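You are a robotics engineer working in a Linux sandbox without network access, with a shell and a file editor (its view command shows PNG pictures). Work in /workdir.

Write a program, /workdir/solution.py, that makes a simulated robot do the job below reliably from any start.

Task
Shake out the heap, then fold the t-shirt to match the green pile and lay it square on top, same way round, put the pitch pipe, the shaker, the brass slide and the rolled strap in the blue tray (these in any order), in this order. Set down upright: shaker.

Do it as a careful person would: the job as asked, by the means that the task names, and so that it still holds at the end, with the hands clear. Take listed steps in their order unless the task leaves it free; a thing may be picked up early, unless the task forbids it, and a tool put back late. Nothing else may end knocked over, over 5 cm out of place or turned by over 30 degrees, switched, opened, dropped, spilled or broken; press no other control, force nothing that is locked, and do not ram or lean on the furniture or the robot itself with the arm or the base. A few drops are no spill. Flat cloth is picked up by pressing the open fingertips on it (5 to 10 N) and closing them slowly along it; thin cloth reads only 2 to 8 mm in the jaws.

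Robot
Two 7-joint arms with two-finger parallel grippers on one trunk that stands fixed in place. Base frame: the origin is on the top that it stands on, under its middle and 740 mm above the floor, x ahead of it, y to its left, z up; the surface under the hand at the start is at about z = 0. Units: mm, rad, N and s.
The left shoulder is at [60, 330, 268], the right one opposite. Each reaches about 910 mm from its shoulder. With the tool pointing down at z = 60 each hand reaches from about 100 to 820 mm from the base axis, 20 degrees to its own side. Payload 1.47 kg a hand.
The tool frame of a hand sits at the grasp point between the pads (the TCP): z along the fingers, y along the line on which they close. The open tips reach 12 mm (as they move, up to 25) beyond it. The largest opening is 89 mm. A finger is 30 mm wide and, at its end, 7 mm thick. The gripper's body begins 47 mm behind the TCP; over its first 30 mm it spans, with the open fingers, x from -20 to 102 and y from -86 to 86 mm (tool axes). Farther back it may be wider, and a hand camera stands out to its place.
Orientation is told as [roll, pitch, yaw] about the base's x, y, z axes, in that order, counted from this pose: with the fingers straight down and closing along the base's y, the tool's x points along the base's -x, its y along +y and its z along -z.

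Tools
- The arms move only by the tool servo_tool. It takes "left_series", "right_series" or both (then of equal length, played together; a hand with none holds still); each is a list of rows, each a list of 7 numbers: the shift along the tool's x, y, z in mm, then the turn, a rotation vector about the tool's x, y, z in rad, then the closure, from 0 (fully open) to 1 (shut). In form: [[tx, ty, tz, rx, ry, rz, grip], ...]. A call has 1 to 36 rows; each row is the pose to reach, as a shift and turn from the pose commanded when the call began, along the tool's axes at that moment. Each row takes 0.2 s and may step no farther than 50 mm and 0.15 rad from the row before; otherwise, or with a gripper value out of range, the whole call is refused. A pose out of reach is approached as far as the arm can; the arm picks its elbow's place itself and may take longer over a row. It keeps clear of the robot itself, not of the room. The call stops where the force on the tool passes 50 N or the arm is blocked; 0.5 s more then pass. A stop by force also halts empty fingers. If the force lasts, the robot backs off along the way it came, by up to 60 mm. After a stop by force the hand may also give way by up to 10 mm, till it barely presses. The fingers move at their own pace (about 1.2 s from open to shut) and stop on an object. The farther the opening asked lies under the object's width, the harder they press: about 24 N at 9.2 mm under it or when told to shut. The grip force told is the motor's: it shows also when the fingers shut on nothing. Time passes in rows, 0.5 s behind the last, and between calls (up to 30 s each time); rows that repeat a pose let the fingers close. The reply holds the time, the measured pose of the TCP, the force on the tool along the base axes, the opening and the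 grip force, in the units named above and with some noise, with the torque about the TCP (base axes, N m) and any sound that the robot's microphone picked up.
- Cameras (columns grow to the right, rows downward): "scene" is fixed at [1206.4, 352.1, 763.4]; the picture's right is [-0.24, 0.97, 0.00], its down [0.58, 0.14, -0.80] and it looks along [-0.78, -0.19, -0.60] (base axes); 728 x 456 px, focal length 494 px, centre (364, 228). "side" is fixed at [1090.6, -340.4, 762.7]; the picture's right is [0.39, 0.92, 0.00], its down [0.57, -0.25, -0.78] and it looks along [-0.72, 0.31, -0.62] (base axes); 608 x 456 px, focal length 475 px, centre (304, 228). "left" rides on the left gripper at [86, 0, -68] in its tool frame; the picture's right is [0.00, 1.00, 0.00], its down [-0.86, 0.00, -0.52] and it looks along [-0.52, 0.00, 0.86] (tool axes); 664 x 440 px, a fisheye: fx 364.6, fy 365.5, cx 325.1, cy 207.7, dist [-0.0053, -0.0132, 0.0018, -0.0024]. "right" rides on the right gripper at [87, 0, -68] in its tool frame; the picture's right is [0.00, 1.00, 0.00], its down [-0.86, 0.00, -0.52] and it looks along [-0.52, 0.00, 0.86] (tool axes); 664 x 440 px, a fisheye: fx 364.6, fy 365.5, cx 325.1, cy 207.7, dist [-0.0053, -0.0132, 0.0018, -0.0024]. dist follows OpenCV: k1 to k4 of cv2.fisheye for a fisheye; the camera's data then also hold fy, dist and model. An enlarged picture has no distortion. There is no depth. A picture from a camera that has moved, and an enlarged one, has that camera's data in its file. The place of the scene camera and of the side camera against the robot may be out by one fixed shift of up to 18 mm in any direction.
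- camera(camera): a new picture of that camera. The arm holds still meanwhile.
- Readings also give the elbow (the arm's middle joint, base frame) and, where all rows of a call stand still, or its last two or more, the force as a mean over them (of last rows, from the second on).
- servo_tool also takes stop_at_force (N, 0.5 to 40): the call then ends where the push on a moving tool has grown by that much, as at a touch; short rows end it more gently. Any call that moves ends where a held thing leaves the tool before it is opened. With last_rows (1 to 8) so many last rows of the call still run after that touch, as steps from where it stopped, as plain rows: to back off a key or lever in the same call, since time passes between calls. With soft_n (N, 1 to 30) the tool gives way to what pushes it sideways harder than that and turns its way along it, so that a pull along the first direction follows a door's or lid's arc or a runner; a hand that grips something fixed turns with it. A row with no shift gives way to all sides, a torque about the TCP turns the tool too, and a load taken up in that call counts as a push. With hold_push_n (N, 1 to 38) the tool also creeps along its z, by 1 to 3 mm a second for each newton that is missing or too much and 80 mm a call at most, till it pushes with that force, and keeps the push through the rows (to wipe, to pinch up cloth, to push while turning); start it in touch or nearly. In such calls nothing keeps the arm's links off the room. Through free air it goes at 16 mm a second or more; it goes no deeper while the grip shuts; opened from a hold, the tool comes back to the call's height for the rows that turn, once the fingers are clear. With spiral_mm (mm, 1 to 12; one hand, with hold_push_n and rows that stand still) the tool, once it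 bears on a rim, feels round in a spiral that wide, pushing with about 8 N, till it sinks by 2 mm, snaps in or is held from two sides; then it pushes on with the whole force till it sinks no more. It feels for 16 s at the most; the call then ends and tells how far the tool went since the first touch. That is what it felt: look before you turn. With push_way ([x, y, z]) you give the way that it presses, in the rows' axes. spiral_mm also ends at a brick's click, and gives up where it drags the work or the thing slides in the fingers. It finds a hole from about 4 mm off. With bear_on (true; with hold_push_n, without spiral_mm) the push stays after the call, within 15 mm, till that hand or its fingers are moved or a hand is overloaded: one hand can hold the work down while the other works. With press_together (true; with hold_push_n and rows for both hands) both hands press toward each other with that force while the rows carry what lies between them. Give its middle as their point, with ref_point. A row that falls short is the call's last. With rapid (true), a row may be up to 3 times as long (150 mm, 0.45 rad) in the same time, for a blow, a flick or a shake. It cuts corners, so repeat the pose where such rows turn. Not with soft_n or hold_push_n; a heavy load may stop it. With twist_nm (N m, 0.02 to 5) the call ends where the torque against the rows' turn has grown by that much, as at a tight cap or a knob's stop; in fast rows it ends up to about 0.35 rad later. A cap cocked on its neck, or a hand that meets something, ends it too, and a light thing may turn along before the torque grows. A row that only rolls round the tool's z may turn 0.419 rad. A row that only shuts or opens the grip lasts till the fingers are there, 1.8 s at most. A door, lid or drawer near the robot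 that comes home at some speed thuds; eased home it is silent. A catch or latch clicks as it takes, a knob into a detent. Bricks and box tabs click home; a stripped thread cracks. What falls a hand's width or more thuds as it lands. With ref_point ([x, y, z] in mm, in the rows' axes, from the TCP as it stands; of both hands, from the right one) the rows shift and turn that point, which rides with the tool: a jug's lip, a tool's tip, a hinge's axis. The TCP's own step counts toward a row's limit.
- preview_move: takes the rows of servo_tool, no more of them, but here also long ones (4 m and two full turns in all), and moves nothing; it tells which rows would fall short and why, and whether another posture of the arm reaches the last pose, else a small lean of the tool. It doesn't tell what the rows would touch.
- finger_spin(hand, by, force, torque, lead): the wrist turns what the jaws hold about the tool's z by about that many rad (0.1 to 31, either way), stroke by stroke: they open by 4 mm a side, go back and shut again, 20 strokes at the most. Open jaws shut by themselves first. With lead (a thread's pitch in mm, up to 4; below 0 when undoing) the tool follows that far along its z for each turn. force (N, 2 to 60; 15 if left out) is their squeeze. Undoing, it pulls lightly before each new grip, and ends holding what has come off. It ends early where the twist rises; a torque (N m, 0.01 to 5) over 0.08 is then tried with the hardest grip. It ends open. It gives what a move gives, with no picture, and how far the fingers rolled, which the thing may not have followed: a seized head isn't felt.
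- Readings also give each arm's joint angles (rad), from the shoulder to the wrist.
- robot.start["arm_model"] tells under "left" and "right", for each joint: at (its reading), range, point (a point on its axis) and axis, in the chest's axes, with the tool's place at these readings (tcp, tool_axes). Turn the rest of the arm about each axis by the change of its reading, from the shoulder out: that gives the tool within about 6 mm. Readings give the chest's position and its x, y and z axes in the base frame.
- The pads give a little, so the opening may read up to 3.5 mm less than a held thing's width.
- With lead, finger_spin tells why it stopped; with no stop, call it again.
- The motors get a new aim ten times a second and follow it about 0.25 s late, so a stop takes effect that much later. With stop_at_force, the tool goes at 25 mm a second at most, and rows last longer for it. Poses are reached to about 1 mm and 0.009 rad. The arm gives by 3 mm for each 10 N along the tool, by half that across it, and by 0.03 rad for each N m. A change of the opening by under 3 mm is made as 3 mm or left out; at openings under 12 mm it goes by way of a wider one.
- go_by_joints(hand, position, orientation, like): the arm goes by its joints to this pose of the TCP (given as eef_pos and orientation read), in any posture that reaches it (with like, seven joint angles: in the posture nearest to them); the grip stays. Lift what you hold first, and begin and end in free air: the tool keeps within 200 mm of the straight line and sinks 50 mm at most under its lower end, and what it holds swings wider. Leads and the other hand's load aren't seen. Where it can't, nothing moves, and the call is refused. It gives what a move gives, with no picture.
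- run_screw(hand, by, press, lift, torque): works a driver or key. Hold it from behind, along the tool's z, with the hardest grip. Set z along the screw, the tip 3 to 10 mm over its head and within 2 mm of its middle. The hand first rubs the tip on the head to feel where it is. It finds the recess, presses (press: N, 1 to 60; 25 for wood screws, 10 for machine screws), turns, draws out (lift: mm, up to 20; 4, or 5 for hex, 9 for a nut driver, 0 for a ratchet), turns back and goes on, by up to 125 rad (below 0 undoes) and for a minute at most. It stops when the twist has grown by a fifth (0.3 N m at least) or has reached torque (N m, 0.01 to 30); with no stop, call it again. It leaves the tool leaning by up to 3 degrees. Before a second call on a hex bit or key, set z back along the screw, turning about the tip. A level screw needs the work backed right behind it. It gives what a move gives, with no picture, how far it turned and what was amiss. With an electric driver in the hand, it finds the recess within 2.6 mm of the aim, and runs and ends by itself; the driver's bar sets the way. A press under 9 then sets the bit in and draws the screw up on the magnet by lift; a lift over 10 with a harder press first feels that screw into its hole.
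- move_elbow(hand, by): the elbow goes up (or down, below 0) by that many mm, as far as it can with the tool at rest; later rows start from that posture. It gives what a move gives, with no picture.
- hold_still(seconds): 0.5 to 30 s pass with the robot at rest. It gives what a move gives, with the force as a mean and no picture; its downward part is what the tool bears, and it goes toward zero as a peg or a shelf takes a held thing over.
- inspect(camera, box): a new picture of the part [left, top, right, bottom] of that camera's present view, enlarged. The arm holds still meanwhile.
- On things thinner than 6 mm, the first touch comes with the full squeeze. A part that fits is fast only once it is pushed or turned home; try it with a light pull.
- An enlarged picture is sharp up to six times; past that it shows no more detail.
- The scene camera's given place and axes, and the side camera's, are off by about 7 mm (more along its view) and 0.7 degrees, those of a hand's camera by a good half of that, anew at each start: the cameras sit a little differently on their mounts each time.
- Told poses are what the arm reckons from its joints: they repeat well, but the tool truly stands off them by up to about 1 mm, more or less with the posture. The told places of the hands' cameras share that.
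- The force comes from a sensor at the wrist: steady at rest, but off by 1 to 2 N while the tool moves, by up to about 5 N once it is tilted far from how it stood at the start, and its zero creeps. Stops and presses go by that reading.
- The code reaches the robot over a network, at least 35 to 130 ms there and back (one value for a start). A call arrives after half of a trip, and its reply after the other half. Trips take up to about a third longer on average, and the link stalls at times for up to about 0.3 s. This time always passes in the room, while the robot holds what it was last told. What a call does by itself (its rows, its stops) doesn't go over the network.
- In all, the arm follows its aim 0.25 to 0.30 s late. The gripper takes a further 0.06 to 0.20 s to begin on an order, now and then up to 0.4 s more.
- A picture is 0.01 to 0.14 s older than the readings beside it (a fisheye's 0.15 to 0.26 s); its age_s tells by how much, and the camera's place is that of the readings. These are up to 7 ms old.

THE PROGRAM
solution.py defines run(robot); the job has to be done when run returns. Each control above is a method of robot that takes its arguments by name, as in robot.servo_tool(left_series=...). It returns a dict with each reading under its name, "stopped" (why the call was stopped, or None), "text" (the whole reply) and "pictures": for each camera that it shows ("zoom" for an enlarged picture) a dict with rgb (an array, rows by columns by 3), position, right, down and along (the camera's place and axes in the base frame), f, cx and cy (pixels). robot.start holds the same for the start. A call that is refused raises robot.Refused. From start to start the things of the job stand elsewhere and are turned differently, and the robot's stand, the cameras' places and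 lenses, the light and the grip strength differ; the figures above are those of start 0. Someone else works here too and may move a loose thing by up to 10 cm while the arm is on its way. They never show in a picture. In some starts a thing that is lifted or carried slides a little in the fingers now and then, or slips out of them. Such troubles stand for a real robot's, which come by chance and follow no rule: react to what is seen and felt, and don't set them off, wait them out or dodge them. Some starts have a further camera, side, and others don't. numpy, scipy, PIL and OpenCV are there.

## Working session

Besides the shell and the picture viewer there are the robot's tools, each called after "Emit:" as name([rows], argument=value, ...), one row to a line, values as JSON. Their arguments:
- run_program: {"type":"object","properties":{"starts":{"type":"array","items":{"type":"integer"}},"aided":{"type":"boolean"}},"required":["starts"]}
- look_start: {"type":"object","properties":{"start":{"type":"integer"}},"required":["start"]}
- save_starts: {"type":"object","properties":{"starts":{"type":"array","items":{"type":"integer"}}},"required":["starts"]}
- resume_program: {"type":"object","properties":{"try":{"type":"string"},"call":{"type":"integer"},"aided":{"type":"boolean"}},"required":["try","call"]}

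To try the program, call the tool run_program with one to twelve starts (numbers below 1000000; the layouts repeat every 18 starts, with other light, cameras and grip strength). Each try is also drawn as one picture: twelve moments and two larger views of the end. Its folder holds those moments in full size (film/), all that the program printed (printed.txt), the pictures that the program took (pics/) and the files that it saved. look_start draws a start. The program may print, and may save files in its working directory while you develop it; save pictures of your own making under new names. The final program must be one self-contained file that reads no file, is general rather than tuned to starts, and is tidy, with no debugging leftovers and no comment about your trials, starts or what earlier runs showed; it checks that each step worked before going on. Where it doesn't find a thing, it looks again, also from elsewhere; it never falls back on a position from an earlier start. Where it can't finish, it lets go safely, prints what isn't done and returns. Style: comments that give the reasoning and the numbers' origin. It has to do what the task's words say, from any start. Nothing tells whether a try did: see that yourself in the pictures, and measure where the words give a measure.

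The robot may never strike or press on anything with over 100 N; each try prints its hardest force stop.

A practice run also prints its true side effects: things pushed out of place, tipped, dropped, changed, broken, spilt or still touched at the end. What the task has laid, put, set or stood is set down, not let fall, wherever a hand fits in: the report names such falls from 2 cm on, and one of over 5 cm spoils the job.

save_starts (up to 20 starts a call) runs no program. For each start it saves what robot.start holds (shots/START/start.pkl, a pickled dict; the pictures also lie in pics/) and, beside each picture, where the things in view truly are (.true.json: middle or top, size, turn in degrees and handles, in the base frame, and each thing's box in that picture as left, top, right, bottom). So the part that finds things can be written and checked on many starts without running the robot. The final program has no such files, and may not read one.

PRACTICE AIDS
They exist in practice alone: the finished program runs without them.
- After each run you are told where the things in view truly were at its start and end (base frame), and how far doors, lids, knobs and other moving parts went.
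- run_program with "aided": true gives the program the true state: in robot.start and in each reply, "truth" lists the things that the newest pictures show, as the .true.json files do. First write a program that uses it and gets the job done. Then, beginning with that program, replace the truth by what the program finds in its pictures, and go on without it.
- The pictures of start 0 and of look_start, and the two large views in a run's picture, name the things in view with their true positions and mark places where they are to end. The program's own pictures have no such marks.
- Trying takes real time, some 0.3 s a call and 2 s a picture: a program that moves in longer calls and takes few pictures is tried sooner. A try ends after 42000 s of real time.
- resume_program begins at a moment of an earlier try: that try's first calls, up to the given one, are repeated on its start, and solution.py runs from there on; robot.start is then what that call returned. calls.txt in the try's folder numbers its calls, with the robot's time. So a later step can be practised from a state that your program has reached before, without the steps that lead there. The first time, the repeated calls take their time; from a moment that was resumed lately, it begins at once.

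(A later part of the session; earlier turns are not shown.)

View /workdir/viz/m1.png

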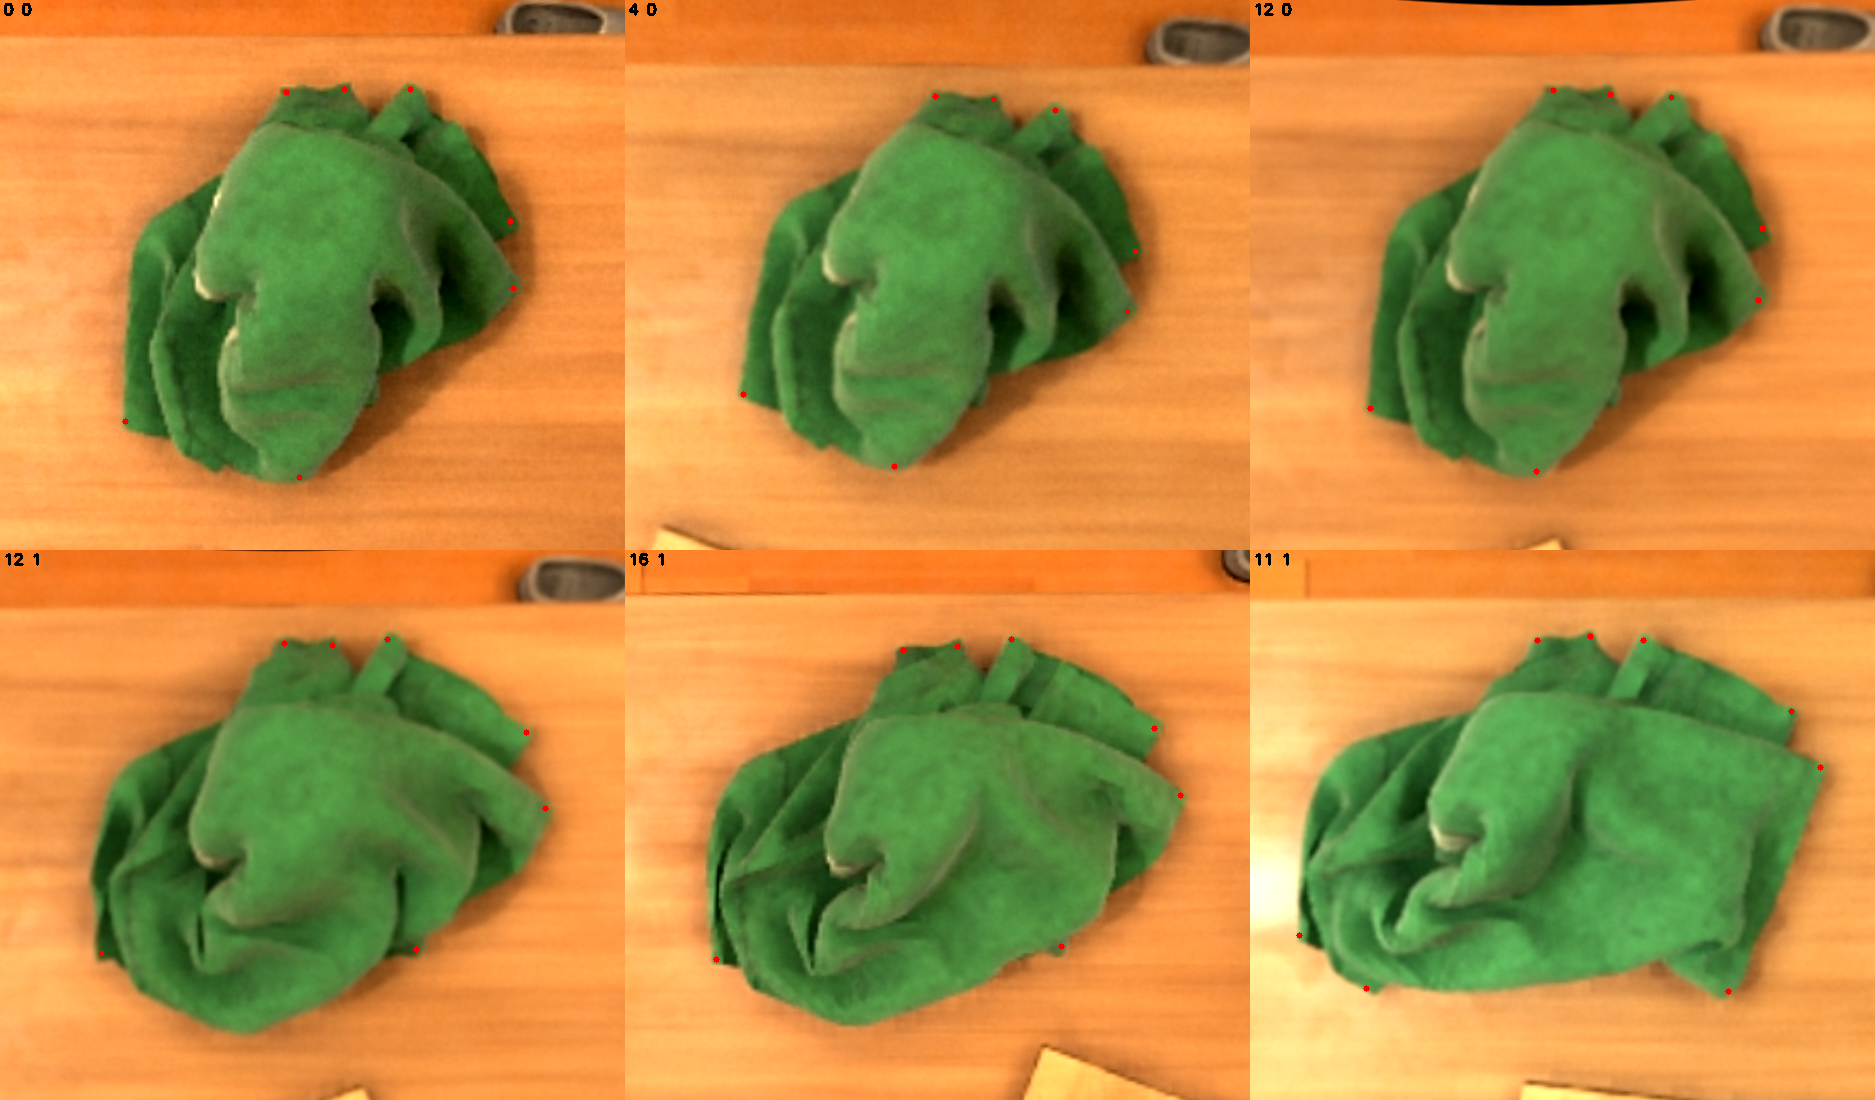

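View /workdir/viz/m2.png

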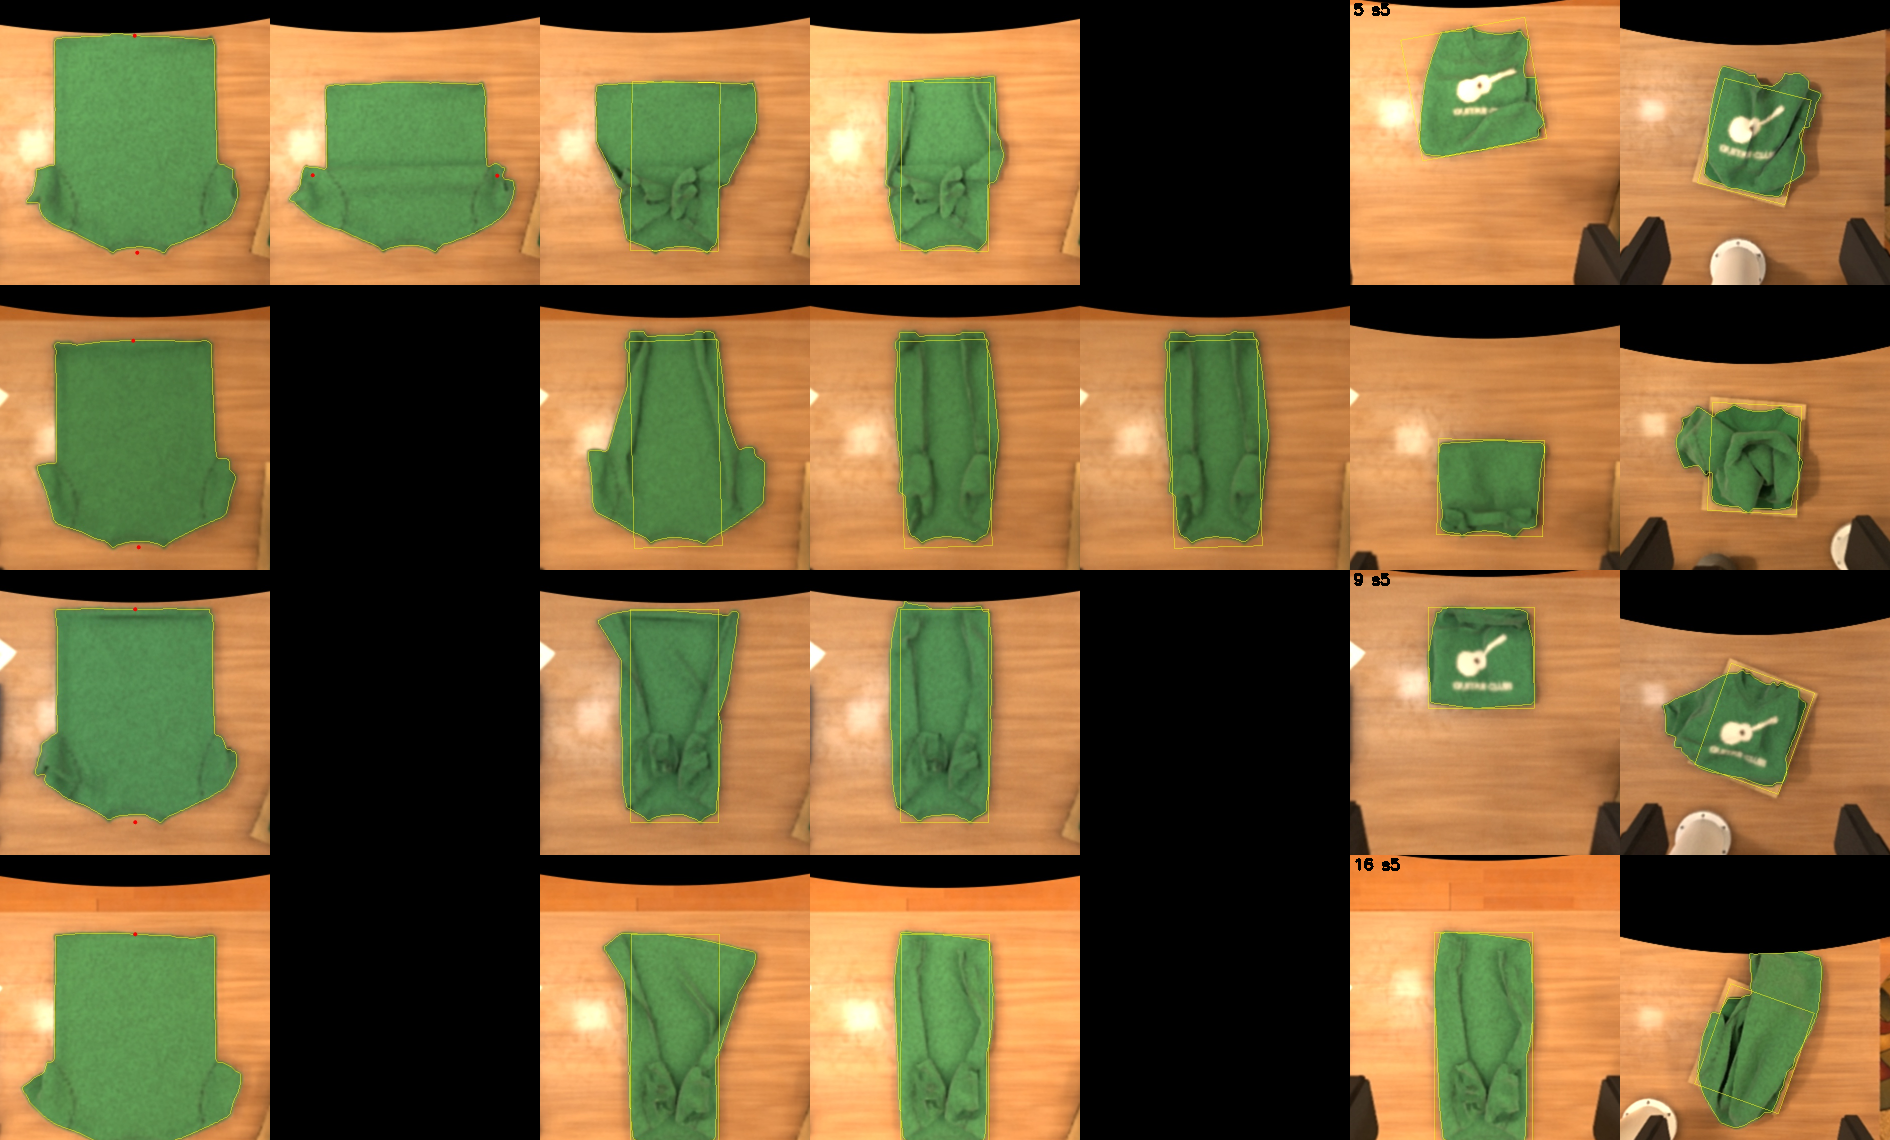

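```bash
cd /workdir; ls dev runs | head -80; cat dev/grid.py; cat dev/base.py
```

```text
dev:
base.py
e1.py
e2.py
e3.py
e4.py
e5p.py
e6.py
fake.py
grid.py
mont.py
see.py
sol_batch2.py
t1.py
util.py

runs:
002_start0
003_start0
003_start5
004_start0
004_start5
005_start0
005_start11
005_start12
005_start13
005_start14
005_start15
005_start25
005_start33
005_start5
005_start51
005_start6
005_start7
006_start0
006_start1
006_start10
006_start11
006_start12
006_start16
006_start2
006_start3
006_start4
006_start5
006_start6
006_start7
007_start4
008_start0
009_start0
009_start1
009_start16
009_start2
009_start3
010_start0
010_start1
010_start10
010_start11
010_start12
010_start16
010_start2
010_start3
010_start4
010_start5
010_start7
010_start9
import sys,cv2,numpy as np,re,os
# grid.py out run scale "starts" "stages" [x0 x1 halfwidth]: crops of the plan sketches round the lane, one row per start
out,run,sc,ns,ss=sys.argv[1],sys.argv[2],float(sys.argv[3]),sys.argv[4].split(),sys.argv[5].split()
x0,x1,hw=map(int,sys.argv[6:9]) if len(sys.argv)>6 else (190,760,270)
T=len(ss)>len(ns) or os.environ.get('T')
rows=[]
for n in ns:
    d=f'/workdir/runs/{run}_start{n}'; L=open(d+'/log.txt').read()
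    lane=float(re.search(r'lane (\S+)',L).group(1)); r=[]
    for s in ss:
        im=cv2.imread(f'{d}/{s}.jpg'); y=lane; a,b=x0,x1
        if s.startswith('s6'):
            m=re.search(r'pile \(array\(\[\s*(\S+),\s*(\S+)\s*\]',L); y=float(m.group(2).rstrip(']')); a,b=60,60+x1-x0
        if im is None: im=np.zeros((720,1700,3),np.uint8)
        im=cv2.copyMakeBorder(im,0,0,200,200,0); c=int(1050-y)
        im=cv2.resize(im[780-b:780-a,c-hw:c+hw],None,fx=sc,fy=sc,interpolation=cv2.INTER_AREA); cv2.putText(im,f'{n} {s}',(3,14),0,0.5,(0,0,0),2); r.append(im)
    rows.append(r)
cv2.imwrite(out,np.vstack([np.hstack(r) for r in (rows if T else zip(*rows))]))
import time, pickle
import numpy as np
import cv2
from scipy.spatial.transform import Rotation

DOWN = np.diag([-1.0, 1.0, -1.0])
HANDS = ("left", "right")
SHOULDER = {"left": np.array([60.0, 330.0]), "right": np.array([60.0, -330.0])}

def log(*a):
    with open('log.txt','a') as f: print(*a, file=f)

def tool_axes(a):
    """a = (lean x, lean y, yaw)"""
    return (Rotation.from_rotvec([a[1], -a[0], 0]) * Rotation.from_rotvec([0, 0, a[2]])).as_matrix() @ DOWN

def wrap(a):
    return (a + np.pi) % (2 * np.pi) - np.pi

def attitude(rpy):
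    R = Rotation.from_euler("xyz", rpy).as_matrix() @ DOWN
    z = R[:, 2]
    lean = z[:2] / (np.hypot(*z[:2]) + 1e-9) * np.arccos(np.clip(-z[2], -1, 1))
    flat = Rotation.from_rotvec([-lean[1], lean[0], 0]).as_matrix() @ R @ DOWN
    return np.r_[lean, np.arctan2(flat[1, 0], flat[0, 0])]

def wrist_distance(h, p, lean):
    z = tool_axes([*lean, 0])[:, 2]
    w = np.asarray(p[:3]) - 247 * z - np.r_[SHOULDER[h], 268]
    along = w @ z
    return np.hypot(along, np.linalg.norm(w - along * z) - 76)

def lean_for(h, p, way=None, limit=615):
    if way is None:
        way = np.asarray(p[:2]) - SHOULDER[h]
    way = np.asarray(way, float) / np.linalg.norm(way)
    ts = np.arange(0, 1.4, 0.02)
    z = np.c_[np.sin(ts)[:, None] * way, -np.cos(ts)]
    w = np.asarray(p[:3]) - 247 * z - np.r_[SHOULDER[h], 268]
    along = (w * z).sum(1)
    ds = np.hypot(along, np.linalg.norm(w - along[:, None] * z, axis=1) - 76)
    return way * ts[np.argmax(ds <= max(limit, ds.min()))]

class Bot:
    def __init__(self, robot):
        self.robot = robot
        self.last = robot.start
        self.aim = {}
        for h in HANDS:
            self.aim[h] = np.r_[self.last[h + "_eef_pos"], attitude(self.last[h + "_orientation"]), np.clip(1 - self.last[h + "_width"] / 89, 0, 1)]
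            if self.aim[h][6] > 0.85: self.aim[h][6] = 1
            self.aim[h][5] = self.unwound(h)

    def unwound(self, h):
        q = self.last[h + "_joint angles"]
        sign = 1 if h == "right" else -1
        guess = sign * (q[0] + q[2] - q[4] - q[6]) - np.pi
        yaw = attitude(self.last[h + "_orientation"])[2]
        return guess + wrap(yaw - guess)

    def legal(self, h, xy, yaw):
        d = np.asarray(xy[:2]) - SHOULDER[h]
        mid = np.arctan2(d[1], d[0]) - np.pi
        return mid + wrap(yaw - mid)

    def pos(self, h): return np.array(self.last[h + "_eef_pos"])
    def width(self, h): return self.last[h + "_width"]
    def force(self, h): return np.array(self.last[h + "_force"])

    def play(self, paths, **opts):
        n = len(next(iter(paths.values())))
        for k in range(0, n, 36):
            args = {}
            for h, path in paths.items():
                a = self.aim[h]
                R = tool_axes(a[3:6])
                rows = []
                for p in path[k:k + 36]:
                    rows.append([*(R.T @ (p[:3] - a[:3])), *Rotation.from_matrix(R.T @ tool_axes(p[3:6])).as_rotvec(), float(np.clip(p[6], 0, 1))])
                args[h + "_series"] = [[float(v) for v in r] for r in rows]
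            t0 = self.last["t"]; w0 = time.time()
            self.last = self.robot.servo_tool(**args, **opts)
            note = [l for l in self.last["text"].split("\n") if not l.startswith(("left_", "right_", "t:", "chest")) and "joints allow" not in l]
            note = [l[:170] for l in note if not l.startswith('stops so far')]
            log(f"  t={self.last['t']:.1f} dt={self.last['t']-t0:.1f} wall={time.time()-w0:.0f} n={len(args[h + '_series'])}", opts or "", *[f"{h[0]}:{self.last[h+'_eef_pos']} e={np.linalg.norm(self.pos(h)-path[k:k+36][-1][:3]):.0f} F{self.last[h+'_force']} w={self.width(h)}" for h, path in paths.items()], *note)
            for h, path in paths.items():
                self.aim[h] = np.array(path[k:k + 36][-1], float)
                err = np.linalg.norm(self.pos(h) - self.aim[h][:3])
                if self.last["stopped"] or "hold_push_n" in opts or err > 8:
                    self.sync(h)
            if self.last["stopped"]:
                break
        return self.last

    def sync(self, h):
        a = self.aim[h]
        a[:3] = self.pos(h)
        a[3:6] += wrap(attitude(self.last[h + "_orientation"]) - a[3:6])

    def pose(self, h, p=None, yaw=None, lean=None, grip=None, z=None, by=None, base=None):
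        a = (self.aim[h] if base is None else base).copy()
        if p is not None: a[:len(p)] = p
        if z is not None: a[2] = z
        if by is not None: a[:3] += by
        if lean is not None: a[3:5] = lean_for(h, a) if isinstance(lean, str) else lean
        if yaw is not None: a[5] = self.legal(h, a, yaw)
        if grip is not None: a[6] = grip
        return a

    def lines(self, goals, step=45.0, turn=0.14, rows=1):
        goals = {h: np.atleast_2d(g) for h, g in goals.items()}
        paths = {h: [] for h in goals}
        at = {h: self.aim[h].copy() for h in goals}
        for i in range(len(next(iter(goals.values())))):
            n = rows
            for h, g in goals.items():
                d = g[i] - at[h]
                n = max(n, int(np.ceil(np.linalg.norm(d[:3]) / step)), int(np.ceil((np.hypot(d[3], d[4]) * 0.5 + np.linalg.norm(d[3:6])) / turn / (1.0 if abs(d[5]) > 0.02 else 1.5))))
            for h, g in goals.items():
                paths[h] += [at[h] + (g[i] - at[h]) * (k + 1) / n for k in range(n)]
                at[h] = g[i]
        return paths

    def go(self, goals, step=45.0, turn=0.14, rows=1, **opts):
        return self.play(self.lines(goals, step, turn, rows), **opts)

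    def fast(self, goals):
        return self.go(goals, step=110, turn=0.35, rapid=True)

    def move(self, h, step=45.0, rows=1, opts={}, **kw):
        return self.go({h: self.pose(h, **kw)}, step=step, rows=rows, **opts)

    def cam(self, c):
        r = self.robot.camera(camera=c)
        t = thing(r, 'green t-shirt')
        if t: log('  TRUTH', c, t.get('own_corners'), t.get('neck'), t.get('top_z'), t.get('lies_open'))
        return r["pictures"][c]

    def zoom(self, c, box):
        r = self.robot.inspect(camera=c, box=[int(v) for v in box])
        return r["pictures"]["zoom"]

def project(pic, pts):
    d = np.asarray(pts, float) - pic["position"]
    x, y, z = d @ pic["right"], d @ pic["down"], d @ pic["along"]
    if pic.get("model") == "fisheye":
        r = np.hypot(x, y) + 1e-9
        t = np.arctan2(r, z)
        k = pic["dist"]
        s = t * (1 + k[0] * t**2 + k[1] * t**4 + k[2] * t**6 + k[3] * t**8) / r
    else:
        s = 1 / np.maximum(z, 1e-6)
    return np.stack([pic["cx"] + pic["f"] * x * s, pic["cy"] + pic.get("fy", pic["f"]) * y * s], -1)

def rays(pic, uv):
    uv = np.asarray(uv, float)
    x = (uv[..., 0] - pic["cx"]) / pic["f"]
    y = (uv[..., 1] - pic["cy"]) / pic.get("fy", pic["f"])
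    z = np.ones_like(x)
    if pic.get("model") == "fisheye":
        r = np.hypot(x, y) + 1e-9
        t, k = r.copy(), pic["dist"]
        for _ in range(6):
            t = r / (1 + k[0] * t**2 + k[1] * t**4 + k[2] * t**6 + k[3] * t**8)
        x, y, z = x * np.sin(t) / r, y * np.sin(t) / r, np.cos(t)
    d = x[..., None] * pic["right"] + y[..., None] * pic["down"] + z[..., None] * pic["along"]
    return d / np.linalg.norm(d, axis=-1, keepdims=True)

def on_level(pic, uv, z=0.0):
    d = rays(pic, uv)
    return pic["position"] + d * ((z - pic["position"][2]) / d[..., 2])[..., None]

def thing(reply, name):
    for t in reply.get("truth") or []:
        if t["name"] == name: return t
```

```bash
cd /workdir; cat dev/see.py; cat dev/e6.py
```

```text
def unit(v):
    return np.asarray(v, float) / (np.linalg.norm(v) + 1e-9)

def perp(v):
    return np.array([-v[1], v[0]])

def heading(v):
    return np.arctan2(v[1], v[0])

class Plan:
    """A picture redrawn from straight above on the level z; rows go along x, columns along y."""
    def __init__(self, pic, z=4.0, box=(60, 780, -850, 850), mm=2.0):
        self.origin, self.mm = np.array([box[0], box[2]], float), mm
        x, y = np.meshgrid(np.arange(box[0], box[1], mm), np.arange(box[2], box[3], mm), indexing="ij")
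        self.xy = np.stack([x, y], -1)
        uv = project(pic, np.dstack([x, y, np.full_like(x, z)])).astype(np.float32)
        self.rgb = cv2.remap(cv2.GaussianBlur(pic["rgb"], (0, 0), 0.7), uv[..., 0], uv[..., 1], cv2.INTER_LINEAR)
        r, g, b = self.rgb.astype(np.float32).transpose(2, 0, 1)
        self.green = (g > 1.05 * r + 2) & (g > 1.2 * b + 2)

    def cell(self, xy):
        return (np.asarray(xy)[..., ::-1] - self.origin[::-1]) / self.mm

    def fill(self, poly):
        m = np.zeros(self.green.shape, np.uint8)
        cv2.fillPoly(m, [np.round(self.cell(poly)).astype(np.int32)], 1)
        return m > 0

    def outlines(self, mask, least=3000):
        m = cv2.morphologyEx(mask.astype(np.uint8), cv2.MORPH_OPEN, np.ones((3, 3), np.uint8))
        m = cv2.morphologyEx(m, cv2.MORPH_CLOSE, np.ones((3, 3), np.uint8))
        found = [c[:, 0, ::-1] * self.mm + self.origin for c in cv2.findContours(m, cv2.RETR_EXTERNAL, cv2.CHAIN_APPROX_NONE)[0]]
        return sorted([resample(c) for c in found if len(c) > 3 and area(c) > least], key=area, reverse=True)

def area(poly):
    return cv2.contourArea(np.float32(poly))

def resample(poly, step=2.0):
    """Evenly spaced points, anticlockwise: the inside lies to the left."""
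    if cv2.contourArea(np.float32(poly), True) < 0:
        poly = poly[::-1]
    p = np.vstack([poly, poly[:1]])
    s = np.r_[0, np.cumsum(np.linalg.norm(np.diff(p, axis=0), axis=1))]
    t = np.arange(0, s[-1], step)
    return np.c_[np.interp(t, s, p[:, 0]), np.interp(t, s, p[:, 1])]

def corners(c, arm=9, least=0.7):
    a, b = c - np.roll(c, arm, 0), np.roll(c, -arm, 0) - c
    turn = np.arctan2(a[:, 0] * b[:, 1] - a[:, 1] * b[:, 0], (a * b).sum(1))
    peak = np.max([np.roll(turn, k) for k in range(-arm + 2, arm - 1)], 0)
    return [i for i in range(len(c)) if turn[i] >= peak[i] and turn[i] > least]

def straight_run(c, i, way, slack=5.0):
    n = len(c)
    for k in range(8, n // 2):
        seg = c[(i + way * np.arange(k + 1)) % n] - c[i]
        if np.abs(seg @ perp(unit(seg[-1]))).max() > slack:
            break
    return 2.0 * k

def corner_spot(c, i, along=20.0, inward=9.0):
    """Where to pinch at corner i, and the way of the edge from the corner."""
    way = max((1, -1), key=lambda w: straight_run(c, i, w))
    d = unit(c[(i + way * 20) % len(c)] - c[(i + way * 2) % len(c)])
    return c[i] + along * d + inward * way * perp(d), d

def bisector(c, i):
    return unit(unit(c[(i + 10) % len(c)] - c[i]) + unit(c[i - 10] - c[i]))

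def far_tips(c):
    ids = corners(c)
    i, j = max(((i, j) for i in ids for j in ids), key=lambda k: np.linalg.norm(c[k[0]] - c[k[1]]) + 0.3 * (c[k[0], 1] - c[k[1], 1]))
    return i, j

def rect_fill(c):
    (_, _), (w, h), _ = cv2.minAreaRect(np.float32(c))
    return area(c) / (w * h)

def rect_corners(centre, axis, length, width):
    return np.array([centre + a * length / 2 * axis + b * width / 2 * perp(axis) for a, b in ((1, 1), (-1, 1), (-1, -1), (1, -1))])

def box_of(c, near):
    """Smallest rectangle round c: centre, its axis nearest to the way `near`, length, width."""
    a = np.radians(cv2.minAreaRect(np.float32(c))[2])
    axis = max((np.array([np.cos(a + k * np.pi / 2), np.sin(a + k * np.pi / 2)]) for k in range(4)), key=lambda v: v @ near)
    u, v = c @ axis, c @ perp(axis)
    return (u.max() + u.min()) / 2 * axis + (v.max() + v.min()) / 2 * perp(axis), axis, np.ptp(u), np.ptp(v)

def sketch(name, plan, lines=(), points=()):
    k = plan.mm
    im = cv2.resize(plan.rgb[:, :, ::-1], None, fx=k, fy=k, interpolation=cv2.INTER_CUBIC)
    im = np.clip(im * 1.3, 0, 255).astype(np.uint8)
    for l in lines: cv2.polylines(im, [np.round((plan.cell(l) + .5) * k).astype(np.int32)], True, (0, 255, 255), 1)
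    for p in points: cv2.circle(im, tuple(int(v) for v in (plan.cell(p) + .5) * k), 4, (0, 0, 255), -1)
    cv2.imwrite(name + '.jpg', im[::-1, ::-1])
import os, re
SIDE = {'left': 1, 'right': -1}
def other(h): return 'left' if h == 'right' else 'right'
def camera_yaw(d): return heading(-np.asarray(d))
def series(*ways): return {h: [w[h] for w in ways] for h in ways[0]}

def lean_at(h, p, way=None, limit=630):
    d = np.asarray(p[:2]) - SHOULDER[h]
    r = np.linalg.norm(d)
    way = unit(d) if way is None else way * (1 if way @ d > 0 else -1)
    if r < 185:
        return -way * min(0.6, (185 - r) / 150 / max(0.5, way @ d / r))
    return lean_for(h, p, way, limit)

def view_pose(b, h, xy, height=635):
    cam = np.array([xy[0], np.clip(xy[1], SHOULDER[h][1] - 280, SHOULDER[h][1] + 280)])
    return b.pose(h, p=[cam[0] - 56, cam[1], height - 94], yaw=np.pi, lean=[0.37, 0], grip=0)

def park_pose(b, h):
    return b.pose(h, p=[330, SIDE[h] * 580, 380], lean=[0, 0], yaw=np.pi, grip=0)

def look(b, xy, height=635, h=None):
    h = h or ('left' if xy[1] > 0 else 'right')
    goal = {h: view_pose(b, h, xy, height), other(h): park_pose(b, other(h))}
    b.fast({k: [b.pose(k, z=max(b.aim[k][2], 170)), g, g] for k, g in goal.items()})
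    b.zoom(h, [140, 0, 510, 350])
    return b.cam(h)

def shirt(b, pic, pile):
    plan = Plan(pic)
    cam = pic['position']
    foot = rect_corners(pile[0], pile[1], pile[2] + 14, pile[3] + 14)
    top = cam[:2] + (foot - cam[:2]) * (cam[2] - 4) / (cam[2] - 52)
    hide = plan.fill(cv2.convexHull(np.float32(np.vstack([foot, top])))[:, 0])
    return plan, plan.outlines(plan.green & ~hide)[0]

def pinch_pose(b, h, xy, d, w, floor=0.3, least=0.0):
    a = b.pose(h, p=[*xy, 25], yaw=camera_yaw(d), grip=1 - w / 89)
    a[3:5] = lean_at(h, a, d)
    if np.hypot(*a[3:5]) < abs(least): a[3:5] = least * d
    R = tool_axes(a[3:6])
    a[:3] = np.r_[xy, floor + 15 * abs(R[2, 0])] - 24.5 * R[:, 2]
    return a

def press(b, poses, want=5.5):
    go = {}
    for h in HANDS:
        if h in poses:
            a = poses[h]
            high = b.pose(h, base=a, by=[0, 0, 150]); need = lean_for(h, high, limit=625)
            if np.hypot(*need) > np.hypot(*a[3:5]): high[3:5] = need
            go[h] = [high, b.pose(h, base=a, by=[0, 0, 100])]
        else:
            go[h] = [park_pose(b, h)] * 2
    b.fast({h: [b.pose(h, z=max(b.aim[h][2], 150))] + g for h, g in go.items()})
    zero = {h: b.force(h)[2] for h in poses}
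    b.go({h: [b.pose(h, base=a, by=[0, 0, 30]), b.pose(h, base=a, by=[0, 0, 9]), a] for h, a in poses.items()})
    for _ in range(2):
        f = {h: b.force(h)[2] - zero[h] for h in poses}
        off = {h: b.pose(h, by=[0, 0, np.clip((f[h] - want) * 0.33, -2.0, 9)]) for h in poses if not 0.4 * want < f[h] < 2 * want}
        if not off: break
        b.go(off)

def shut_and(b, goals, **kw):
    for h in goals: b.aim[h][6] = 1
    goals = {h: [np.r_[g[:6], 1] for g in gs] for h, gs in goals.items()}
    paths = b.lines(goals, **kw)
    return b.play({h: [b.aim[h].copy()] + p for h, p in paths.items()})

def release(b, hands, by={}, w=38):
    b.go({h: [b.pose(h, grip=1 - w / 89), b.pose(h, grip=1 - w / 89, by=[*by.get(h, [0, 0]), 25]), b.pose(h, grip=1 - w / 89, by=[*by.get(h, [0, 0]), 70])] for h in hands})

def both(b, x, yc, half, z):
    out = {}
    for h in HANDS:
        a = b.pose(h, p=[x, yc + SIDE[h] * half, z], yaw=SIDE[h] * np.pi / 2)
        a[3:5] = lean_at(h, a, limit=600)
        out[h] = a
    return out

def arc(b, h, Q, end_z, rise=0.72, lean=None):
    a = b.aim[h]
    P, span = a[:2], np.linalg.norm(Q - a[:2])
    out = []
    for t in np.linspace(0, np.pi, max(5, int(span / 30)) + 1)[1:]:
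        g = a.copy()
        g[:2] = (P + Q) / 2 - (Q - P) / 2 * np.cos(t)
        g[2] = a[2] + (rise * span / 2 + 8) * np.sin(t) + (end_z - a[2]) * t / np.pi
        g[3:5] = lean_at(h, g, limit=622) + (0 if lean is None else lean)
        out.append(g)
    return out

def handy(*points):
    def cost(h):
        r = [np.linalg.norm(p - SHOULDER[h]) for p in points]
        return max(max(r) - 640, (200 - min(r)) * 2, 0) + 0.01 * max(r)
    return min(HANDS, key=cost)

class Frame:
    def __init__(s, c):
        i, j = np.argmax(c @ [1, 0.6]), np.argmax(c @ [1, -0.6])
        o, u = (c[i] + c[j]) / 2, -perp(unit(c[i] - c[j]))
        U, V = (c - o) @ u, (c - o) @ perp(u)
        fits = [np.polyfit(U[m], V[m], 1) for k in (1, -1) for m in [(U < -25) & (U > -200) & (k * V > 100)]]
        slope, mid = np.mean(fits, 0)
        s.o, s.u = o + mid * perp(u), unit(u + slope * perp(u))
        s.v = perp(s.u)
        s.half = (fits[0][1] - fits[1][1]) / 2
        s.ends(c)
    def ends(s, c):
        U, V = s.uv(c).T
        s.neck = U[np.abs(V) < 80].min(); s.hem = np.median(U[(np.abs(V) < 70) & (U > U.max() - 40)])
    def uv(s, c): return np.stack([(c - s.o) @ s.u, (c - s.o) @ s.v], -1)
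    def xy(s, u, v): return s.o + u * s.u + v * s.v

def fold_point(b, F, u, v, v2, end_z, w=26):
    P, Q = F.xy(u, v), F.xy(u, v2)
    h = handy(P, Q)
    press(b, {h: pinch_pose(b, h, P, F.u, w)})
    shut_and(b, {h: arc(b, h, Q, end_z)})
    release(b, [h], {h: 10 * unit(Q - P)})

VAR = {0: ('plain', 0, 'sleeves', 'T1'), 1: ('early', 0, 'sleeves', 'T2'), 2: ('fast', 0, 'hem', 'T1'), 3: ('early', 0, 'sleeves', 'T3'),
       4: ('fast', 0, 'sleeves', 'T2'), 5: ('plain', 1, 'sleeves', 'T1'), 7: ('early', 0, 'hem', 'T2'), 9: ('fast', 0, 'sleeves', 'T4'),
       10: ('plain', 1, 'sleeves', 'T2'), 11: ('early', 0, 'sleeves', 'T1'), 12: ('plain', 1, 'hem', 'T3'), 16: ('fast', 0, 'sleeves', 'T1')}

def run(robot):
    b = Bot(robot)
    n = int(re.search(r'start(\d+)', os.getcwd()).group(1))
    V = VAR[n]; log(n, V, time.strftime('%H:%M:%S'))
    b.fast({h: [view_pose(b, h, [400, SIDE[h] * 380])] * 2 for h in HANDS})
    pics = {h: b.cam(h) for h in HANDS}
    plan = Plan(pics['right'], z=30)
    pile_c, heap = sorted(plan.outlines(plan.green, 12000)[:2], key=rect_fill, reverse=True)
    b.fast({'right': [view_pose(b, 'right', pile_c.mean(0) + [20, 0], 450)] * 2})
    plan = Plan(b.cam('right'), z=47)
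    pile = box_of(min(plan.outlines(plan.green), key=lambda c: np.linalg.norm(c.mean(0) - pile_c.mean(0))), [1, 0])
    log('pile', pile)
    left_edge = min(thing(robot.start, k)['centre'][1] - 25 for k in ('shaker', 'rolled strap'))
    right_edge = rect_corners(*pile)[:, 1].max() + 20
    lane = min((left_edge + right_edge) / 2, right_edge + 245)
    log('lane', lane, left_edge, right_edge)
    # A
    b.fast({'right': [view_pose(b, 'right', heap.mean(0), 420)] * 2})
    plan, c = shirt(b, b.cam('right'), pile)
    far = c[:, 0].max()
    i, j = far_tips(c)
    R = corner_spot(c, j)
    def tip(c, i): return c[i] + 18 * bisector(c, i), bisector(c, i)
    L = tip(c, i)
    def need(xy): return np.hypot(*lean_for('left', [*xy, 20], limit=630))
    sketch('s0', plan, [c], [L[0], R[0], *c[corners(c)]])
    if need(L[0]) > 0.79:
        to = L[0].copy()
        while need(to) > 0.55: to[1] += 5
        log('drag', to - L[0])
        press(b, {'right': pinch_pose(b, 'right', *L, 26, least=0.4)}, want=4)
        shut_and(b, {'right': [b.pose('right', by=[-5, 15, 8]), b.pose('right', by=[*(to - L[0] + [-10, 8]), 5])]})
        release(b, ['right'])
        b.fast({'right': [view_pose(b, 'right', heap.mean(0) + [0, 20], 420)] * 2})
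        tipL, old = c[i] + to - L[0] + [-10, 0], c[(j + np.arange(-4, 60)) % len(c)]
        plan, c = shirt(b, b.cam('right'), pile)
        shifts = np.mgrid[-40:41:2, -20:81:2].reshape(2, -1).T
        from scipy.spatial import cKDTree
        s = shifts[np.argmin(np.minimum(cKDTree(c).query(old[None] + shifts[:, None])[0], 10).mean(1))]
        ids = corners(c)
        i, j = (min(ids, key=lambda k: np.linalg.norm(c[k] - t)) for t in (tipL, old[4] + s))
        log('moved', s, c[i] - tipL, c[j] - old[4] - s)
        L, R = tip(c, i), corner_spot(c, j)
    if need(L[0]) > 0.3: L = L[0], unit(L[0] - SHOULDER['left'])
    sketch('s1', plan, [c], [L[0], R[0]])
    press(b, {'left': pinch_pose(b, 'left', *L, 26, least=0.35), 'right': pinch_pose(b, 'right', *R, 26)}, want=4.5)
    yc = np.clip(lane, -120, 170)
    up = {h: b.pose(h, by=[-25, 30 * SIDE[h] + 30, 130]) for h in HANDS}
    shut_and(b, series(up, both(b, 520, yc, 200, 430)))
    b.go({h: b.pose(h, by=[0, SIDE[h] * 75, 0]) for h in HANDS}, step=5, stop_at_force=2.5)
    half = (b.aim['left'][1] - b.aim['right'][1]) / 2 - 4
    b.play(series(*[both(b, 520, yc, half, z) for z in (340, 430, 340, 430, 430)]), rapid=True)
    b.cam('scene')
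    # B
    x0 = min(far - 15, 680); x1 = max(x0 - 340, 290)
    b.go(series(both(b, x0, lane, half, 360), both(b, x0 - 255, lane, half - 20, 130), both(b, x1, lane, min(half, 185), 48)))
    release(b, HANDS)
    plan, c = shirt(b, look(b, [450, lane]), pile)
    i, j = np.argmax(c @ [1, 0.6]), np.argmax(c @ [1, -0.6])
    d = unit(c[i] - c[j])
    L, R = c[i] - 18 * d + 11 * perp(d), c[j] + 18 * d + 11 * perp(d)
    sketch('s2', plan, [c], [L, R]); log('hem', c[i], c[j], np.linalg.norm(c[i] - c[j]))
    if not 280 < np.linalg.norm(c[i] - c[j]) < 340: return
    # C
    press(b, {'left': pinch_pose(b, 'left', L, -d, 26), 'right': pinch_pose(b, 'right', R, d, 26)})
    half = np.linalg.norm(L - R) / 2 + 2
    xh = min(far - 35, 670)
    shut_and(b, series(both(b, L[0] - 130, lane, half, 220), both(b, 300, lane, half, 485)))
    b.play(series(*[both(b, 300, lane, half, z) for z in (420, 510, 420, 510, 510)]), rapid=True)
    b.cam('scene')
    if V[0] == 'fast':
        b.go(series(both(b, 190, lane, half, 465)))
        b.play(series(*[both(b, 190 + (xh - 190) * k, lane, half, 465 + (38 - 465) * m) for k, m in ((.24, .16), (.47, .38), (.69, .62), (.87, .84), (1, 1), (1, 1))]), rapid=True)
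    elif V[0] == 'early':
        b.go(series(both(b, 165, lane, half, 440), both(b, xh - 245, lane, half, 285), both(b, xh, lane, half, 36)))
    else:
        b.go(series(both(b, 200, lane, half, 450), both(b, xh, lane, half, 36)))
    release(b, HANDS, {h: [10, 0] for h in HANDS})
    plan, c = shirt(b, look(b, [430, lane]), pile)
    F = Frame(c); log('frame', F.o, F.u, F.half, F.neck, F.hem)
    sketch('s3', plan, [c], [F.xy(F.neck, 0), F.xy(F.hem, 0)])
    if V[1]:
        U, W = F.uv(c).T
        spots = {}
        for h in HANDS:
            k = np.argmax(np.where(U < F.neck + 185, SIDE[h] * W + 0.6 * U, -1e9))
            spots[h] = F.xy(U[k] - 12, W[k] - SIDE[h] * 11)
        press(b, {h: pinch_pose(b, h, spots[h], F.u, 26) for h in HANDS})
        shut_and(b, {h: [b.pose(h, by=[-15, 0, 40]), b.pose(h, by=[-45, SIDE[h] * 12, 85]), b.pose(h, by=[-45, SIDE[h] * 12, 85]), b.pose(h, by=[-25, SIDE[h] * 12, 45]), b.pose(h, by=[0, SIDE[h] * 5, 9])] for h in HANDS})
        release(b, HANDS, {h: [0, SIDE[h] * 8] for h in HANDS})
        plan, c = shirt(b, look(b, [430, lane]), pile)
        F = Frame(c); sketch('s3b', plan, [c], list(spots.values()))
    # D, E
    f = 88
    def sleeves(c):
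        U, W = F.uv(c).T
        for k, s in enumerate((1, -1)):
            i = np.argmax(np.where((U > F.neck + 50) & (U < F.neck + 150), s * W - 0.7 * np.abs(U - F.neck - 90), -1e9))
            v = s * W[i] - 13
            log('sleeve', s, U[i] - F.neck, v)
            fold_point(b, F, U[i] + 4, s * v, s * (2 * f - v + 18), 36 + 5 * k)
    def hems(c):
        U, W = F.uv(c).T
        for s in (1, -1):
            i = np.argmax(np.where(U > F.hem - 120, s * W + 0.8 * U, -1e9))
            log('hem corner', s, U[i] - F.hem, W[i])
            if s * W[i] > f + 14:
                P = (U[i] - 16, W[i] - s * 11)
                fold_point(b, F, P[0], P[1], s * (2 * f - (F.half - 11) + 16), 36)
    for k, step in enumerate((sleeves, hems) if V[2] == 'sleeves' else (hems, sleeves, hems)):
        step(c)
        plan, c = shirt(b, look(b, [430, lane]), pile)
        sketch(f's4{k}', plan, [c, np.array([F.xy(u, v) for u, v in ((F.neck, f), (F.hem, f), (F.hem, -f), (F.neck, -f))])])
    F.ends(c); log('strip', F.neck, F.hem, time.strftime('%H:%M:%S'))
    # F
    T = 218
    if V[3] == 'T2':
        u0, u1, vv, w = F.hem - 13, F.neck + 28 + 24, 62, 28
    else:
        u0, u1, vv, w = F.neck + 24, F.hem + 2 * (T + 6) - (F.hem - F.neck) - 36, 66, 30
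    out = {h: SIDE[h] * F.v for h in HANDS}
    press(b, {h: pinch_pose(b, h, F.xy(u0, SIDE[h] * vv), out[h], w, floor=2.5, least=-0.15) for h in HANDS})
    shut_and(b, {h: arc(b, h, F.xy(u1, SIDE[h] * (vv + 4)), 44, lean=-0.15 * out[h]) for h in HANDS})
    release(b, HANDS, {h: np.sign(u1 - u0) * 10 * F.u for h in HANDS})
    plan, c = shirt(b, look(b, [430 if V[3] == 'T2' else 520, lane], 540), pile)
    C, u, length, width = box_of(c, F.u); log('packet', C, u, length, width)
    sketch('s5', plan, [c, rect_corners(C, u, length, width)])
    # G
    h = 'right'; P, a = pile[0], pile[1]; top = 50
    def at(xy, z, d):
        g = b.pose(h, p=[*xy, z], yaw=camera_yaw(d))
        g[3:5] = lean_at(h, g, limit=615)
        return g
    if V[3] in ('T1', 'T2'):
        depth, w = (15, 40) if V[3] == 'T1' else (40, 40)
        G = C - (length / 2 - depth) * u
        press(b, {h: pinch_pose(b, h, G, perp(u), w, floor=4)}, want=7)
        shut_and(b, {h: [at(G + 25 * u, 90, perp(u)), at(G + 130 * u, 240, perp(u)), at(G + 150 * u, 330, perp(u))]})
        b.cam('scene'); b.cam('side')
        if V[3] == 'T1':
            end = P - (length / 2 - 32) * a
            b.go({h: [at(P + (length / 2 + 45) * a, 330, perp(a)), at(P + (length / 2 + 45) * a, 25 + top + length - 45, perp(a)), at(end + 40 * a, 25 + top + 40, perp(a)), at(end, 25 + top + 12, perp(a))]})
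            way = -a
        else:
            end = P + (length / 2 - 57) * a
            start = P - (length / 2 - 5) * a
            b.go({h: [at(start + 60 * a, 330, perp(a)), at(start, 25 + top + length - 55, perp(a)), at(end, 25 + top + 12, perp(a))]})
            way = a
    else:
        G = C - (width / 2 - 30) * perp(u)
        press(b, {h: pinch_pose(b, h, G, u, 56, floor=9)}, want=8)
        end = P - (width / 2 - 52) * perp(a); way = -perp(a)
        if V[3] == 'T3':
            shut_and(b, {h: [at(G - 15 * perp(u), 75, u)]})
            b.go({h: [at(P + 200 * perp(a), 100, a), at(end + 40 * perp(a), 110, a), at(end, 25 + top + 16, a)]}, step=30)
        else:
            shut_and(b, {h: [at(G + 20 * perp(u), 90, u), at(G + 100 * perp(u), 280, u)]})
            b.cam('scene'); b.cam('side')
            b.go({h: [at(P + 140 * perp(a), 280, a), at(P + 140 * perp(a), 25 + top + width - 65, a), at(end, 25 + top + 16, a)]})
    b.cam('scene')
    release(b, [h], {h: 12 * way}, w=50)
    pic = look(b, P + [20, 0], 470, h)
    plan = Plan(pic, z=68)
    c = plan.outlines(plan.green)[0]
    log('final', box_of(c, a), time.strftime('%H:%M:%S'))
    sketch('s6', plan, [c, rect_corners(*pile)])
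```

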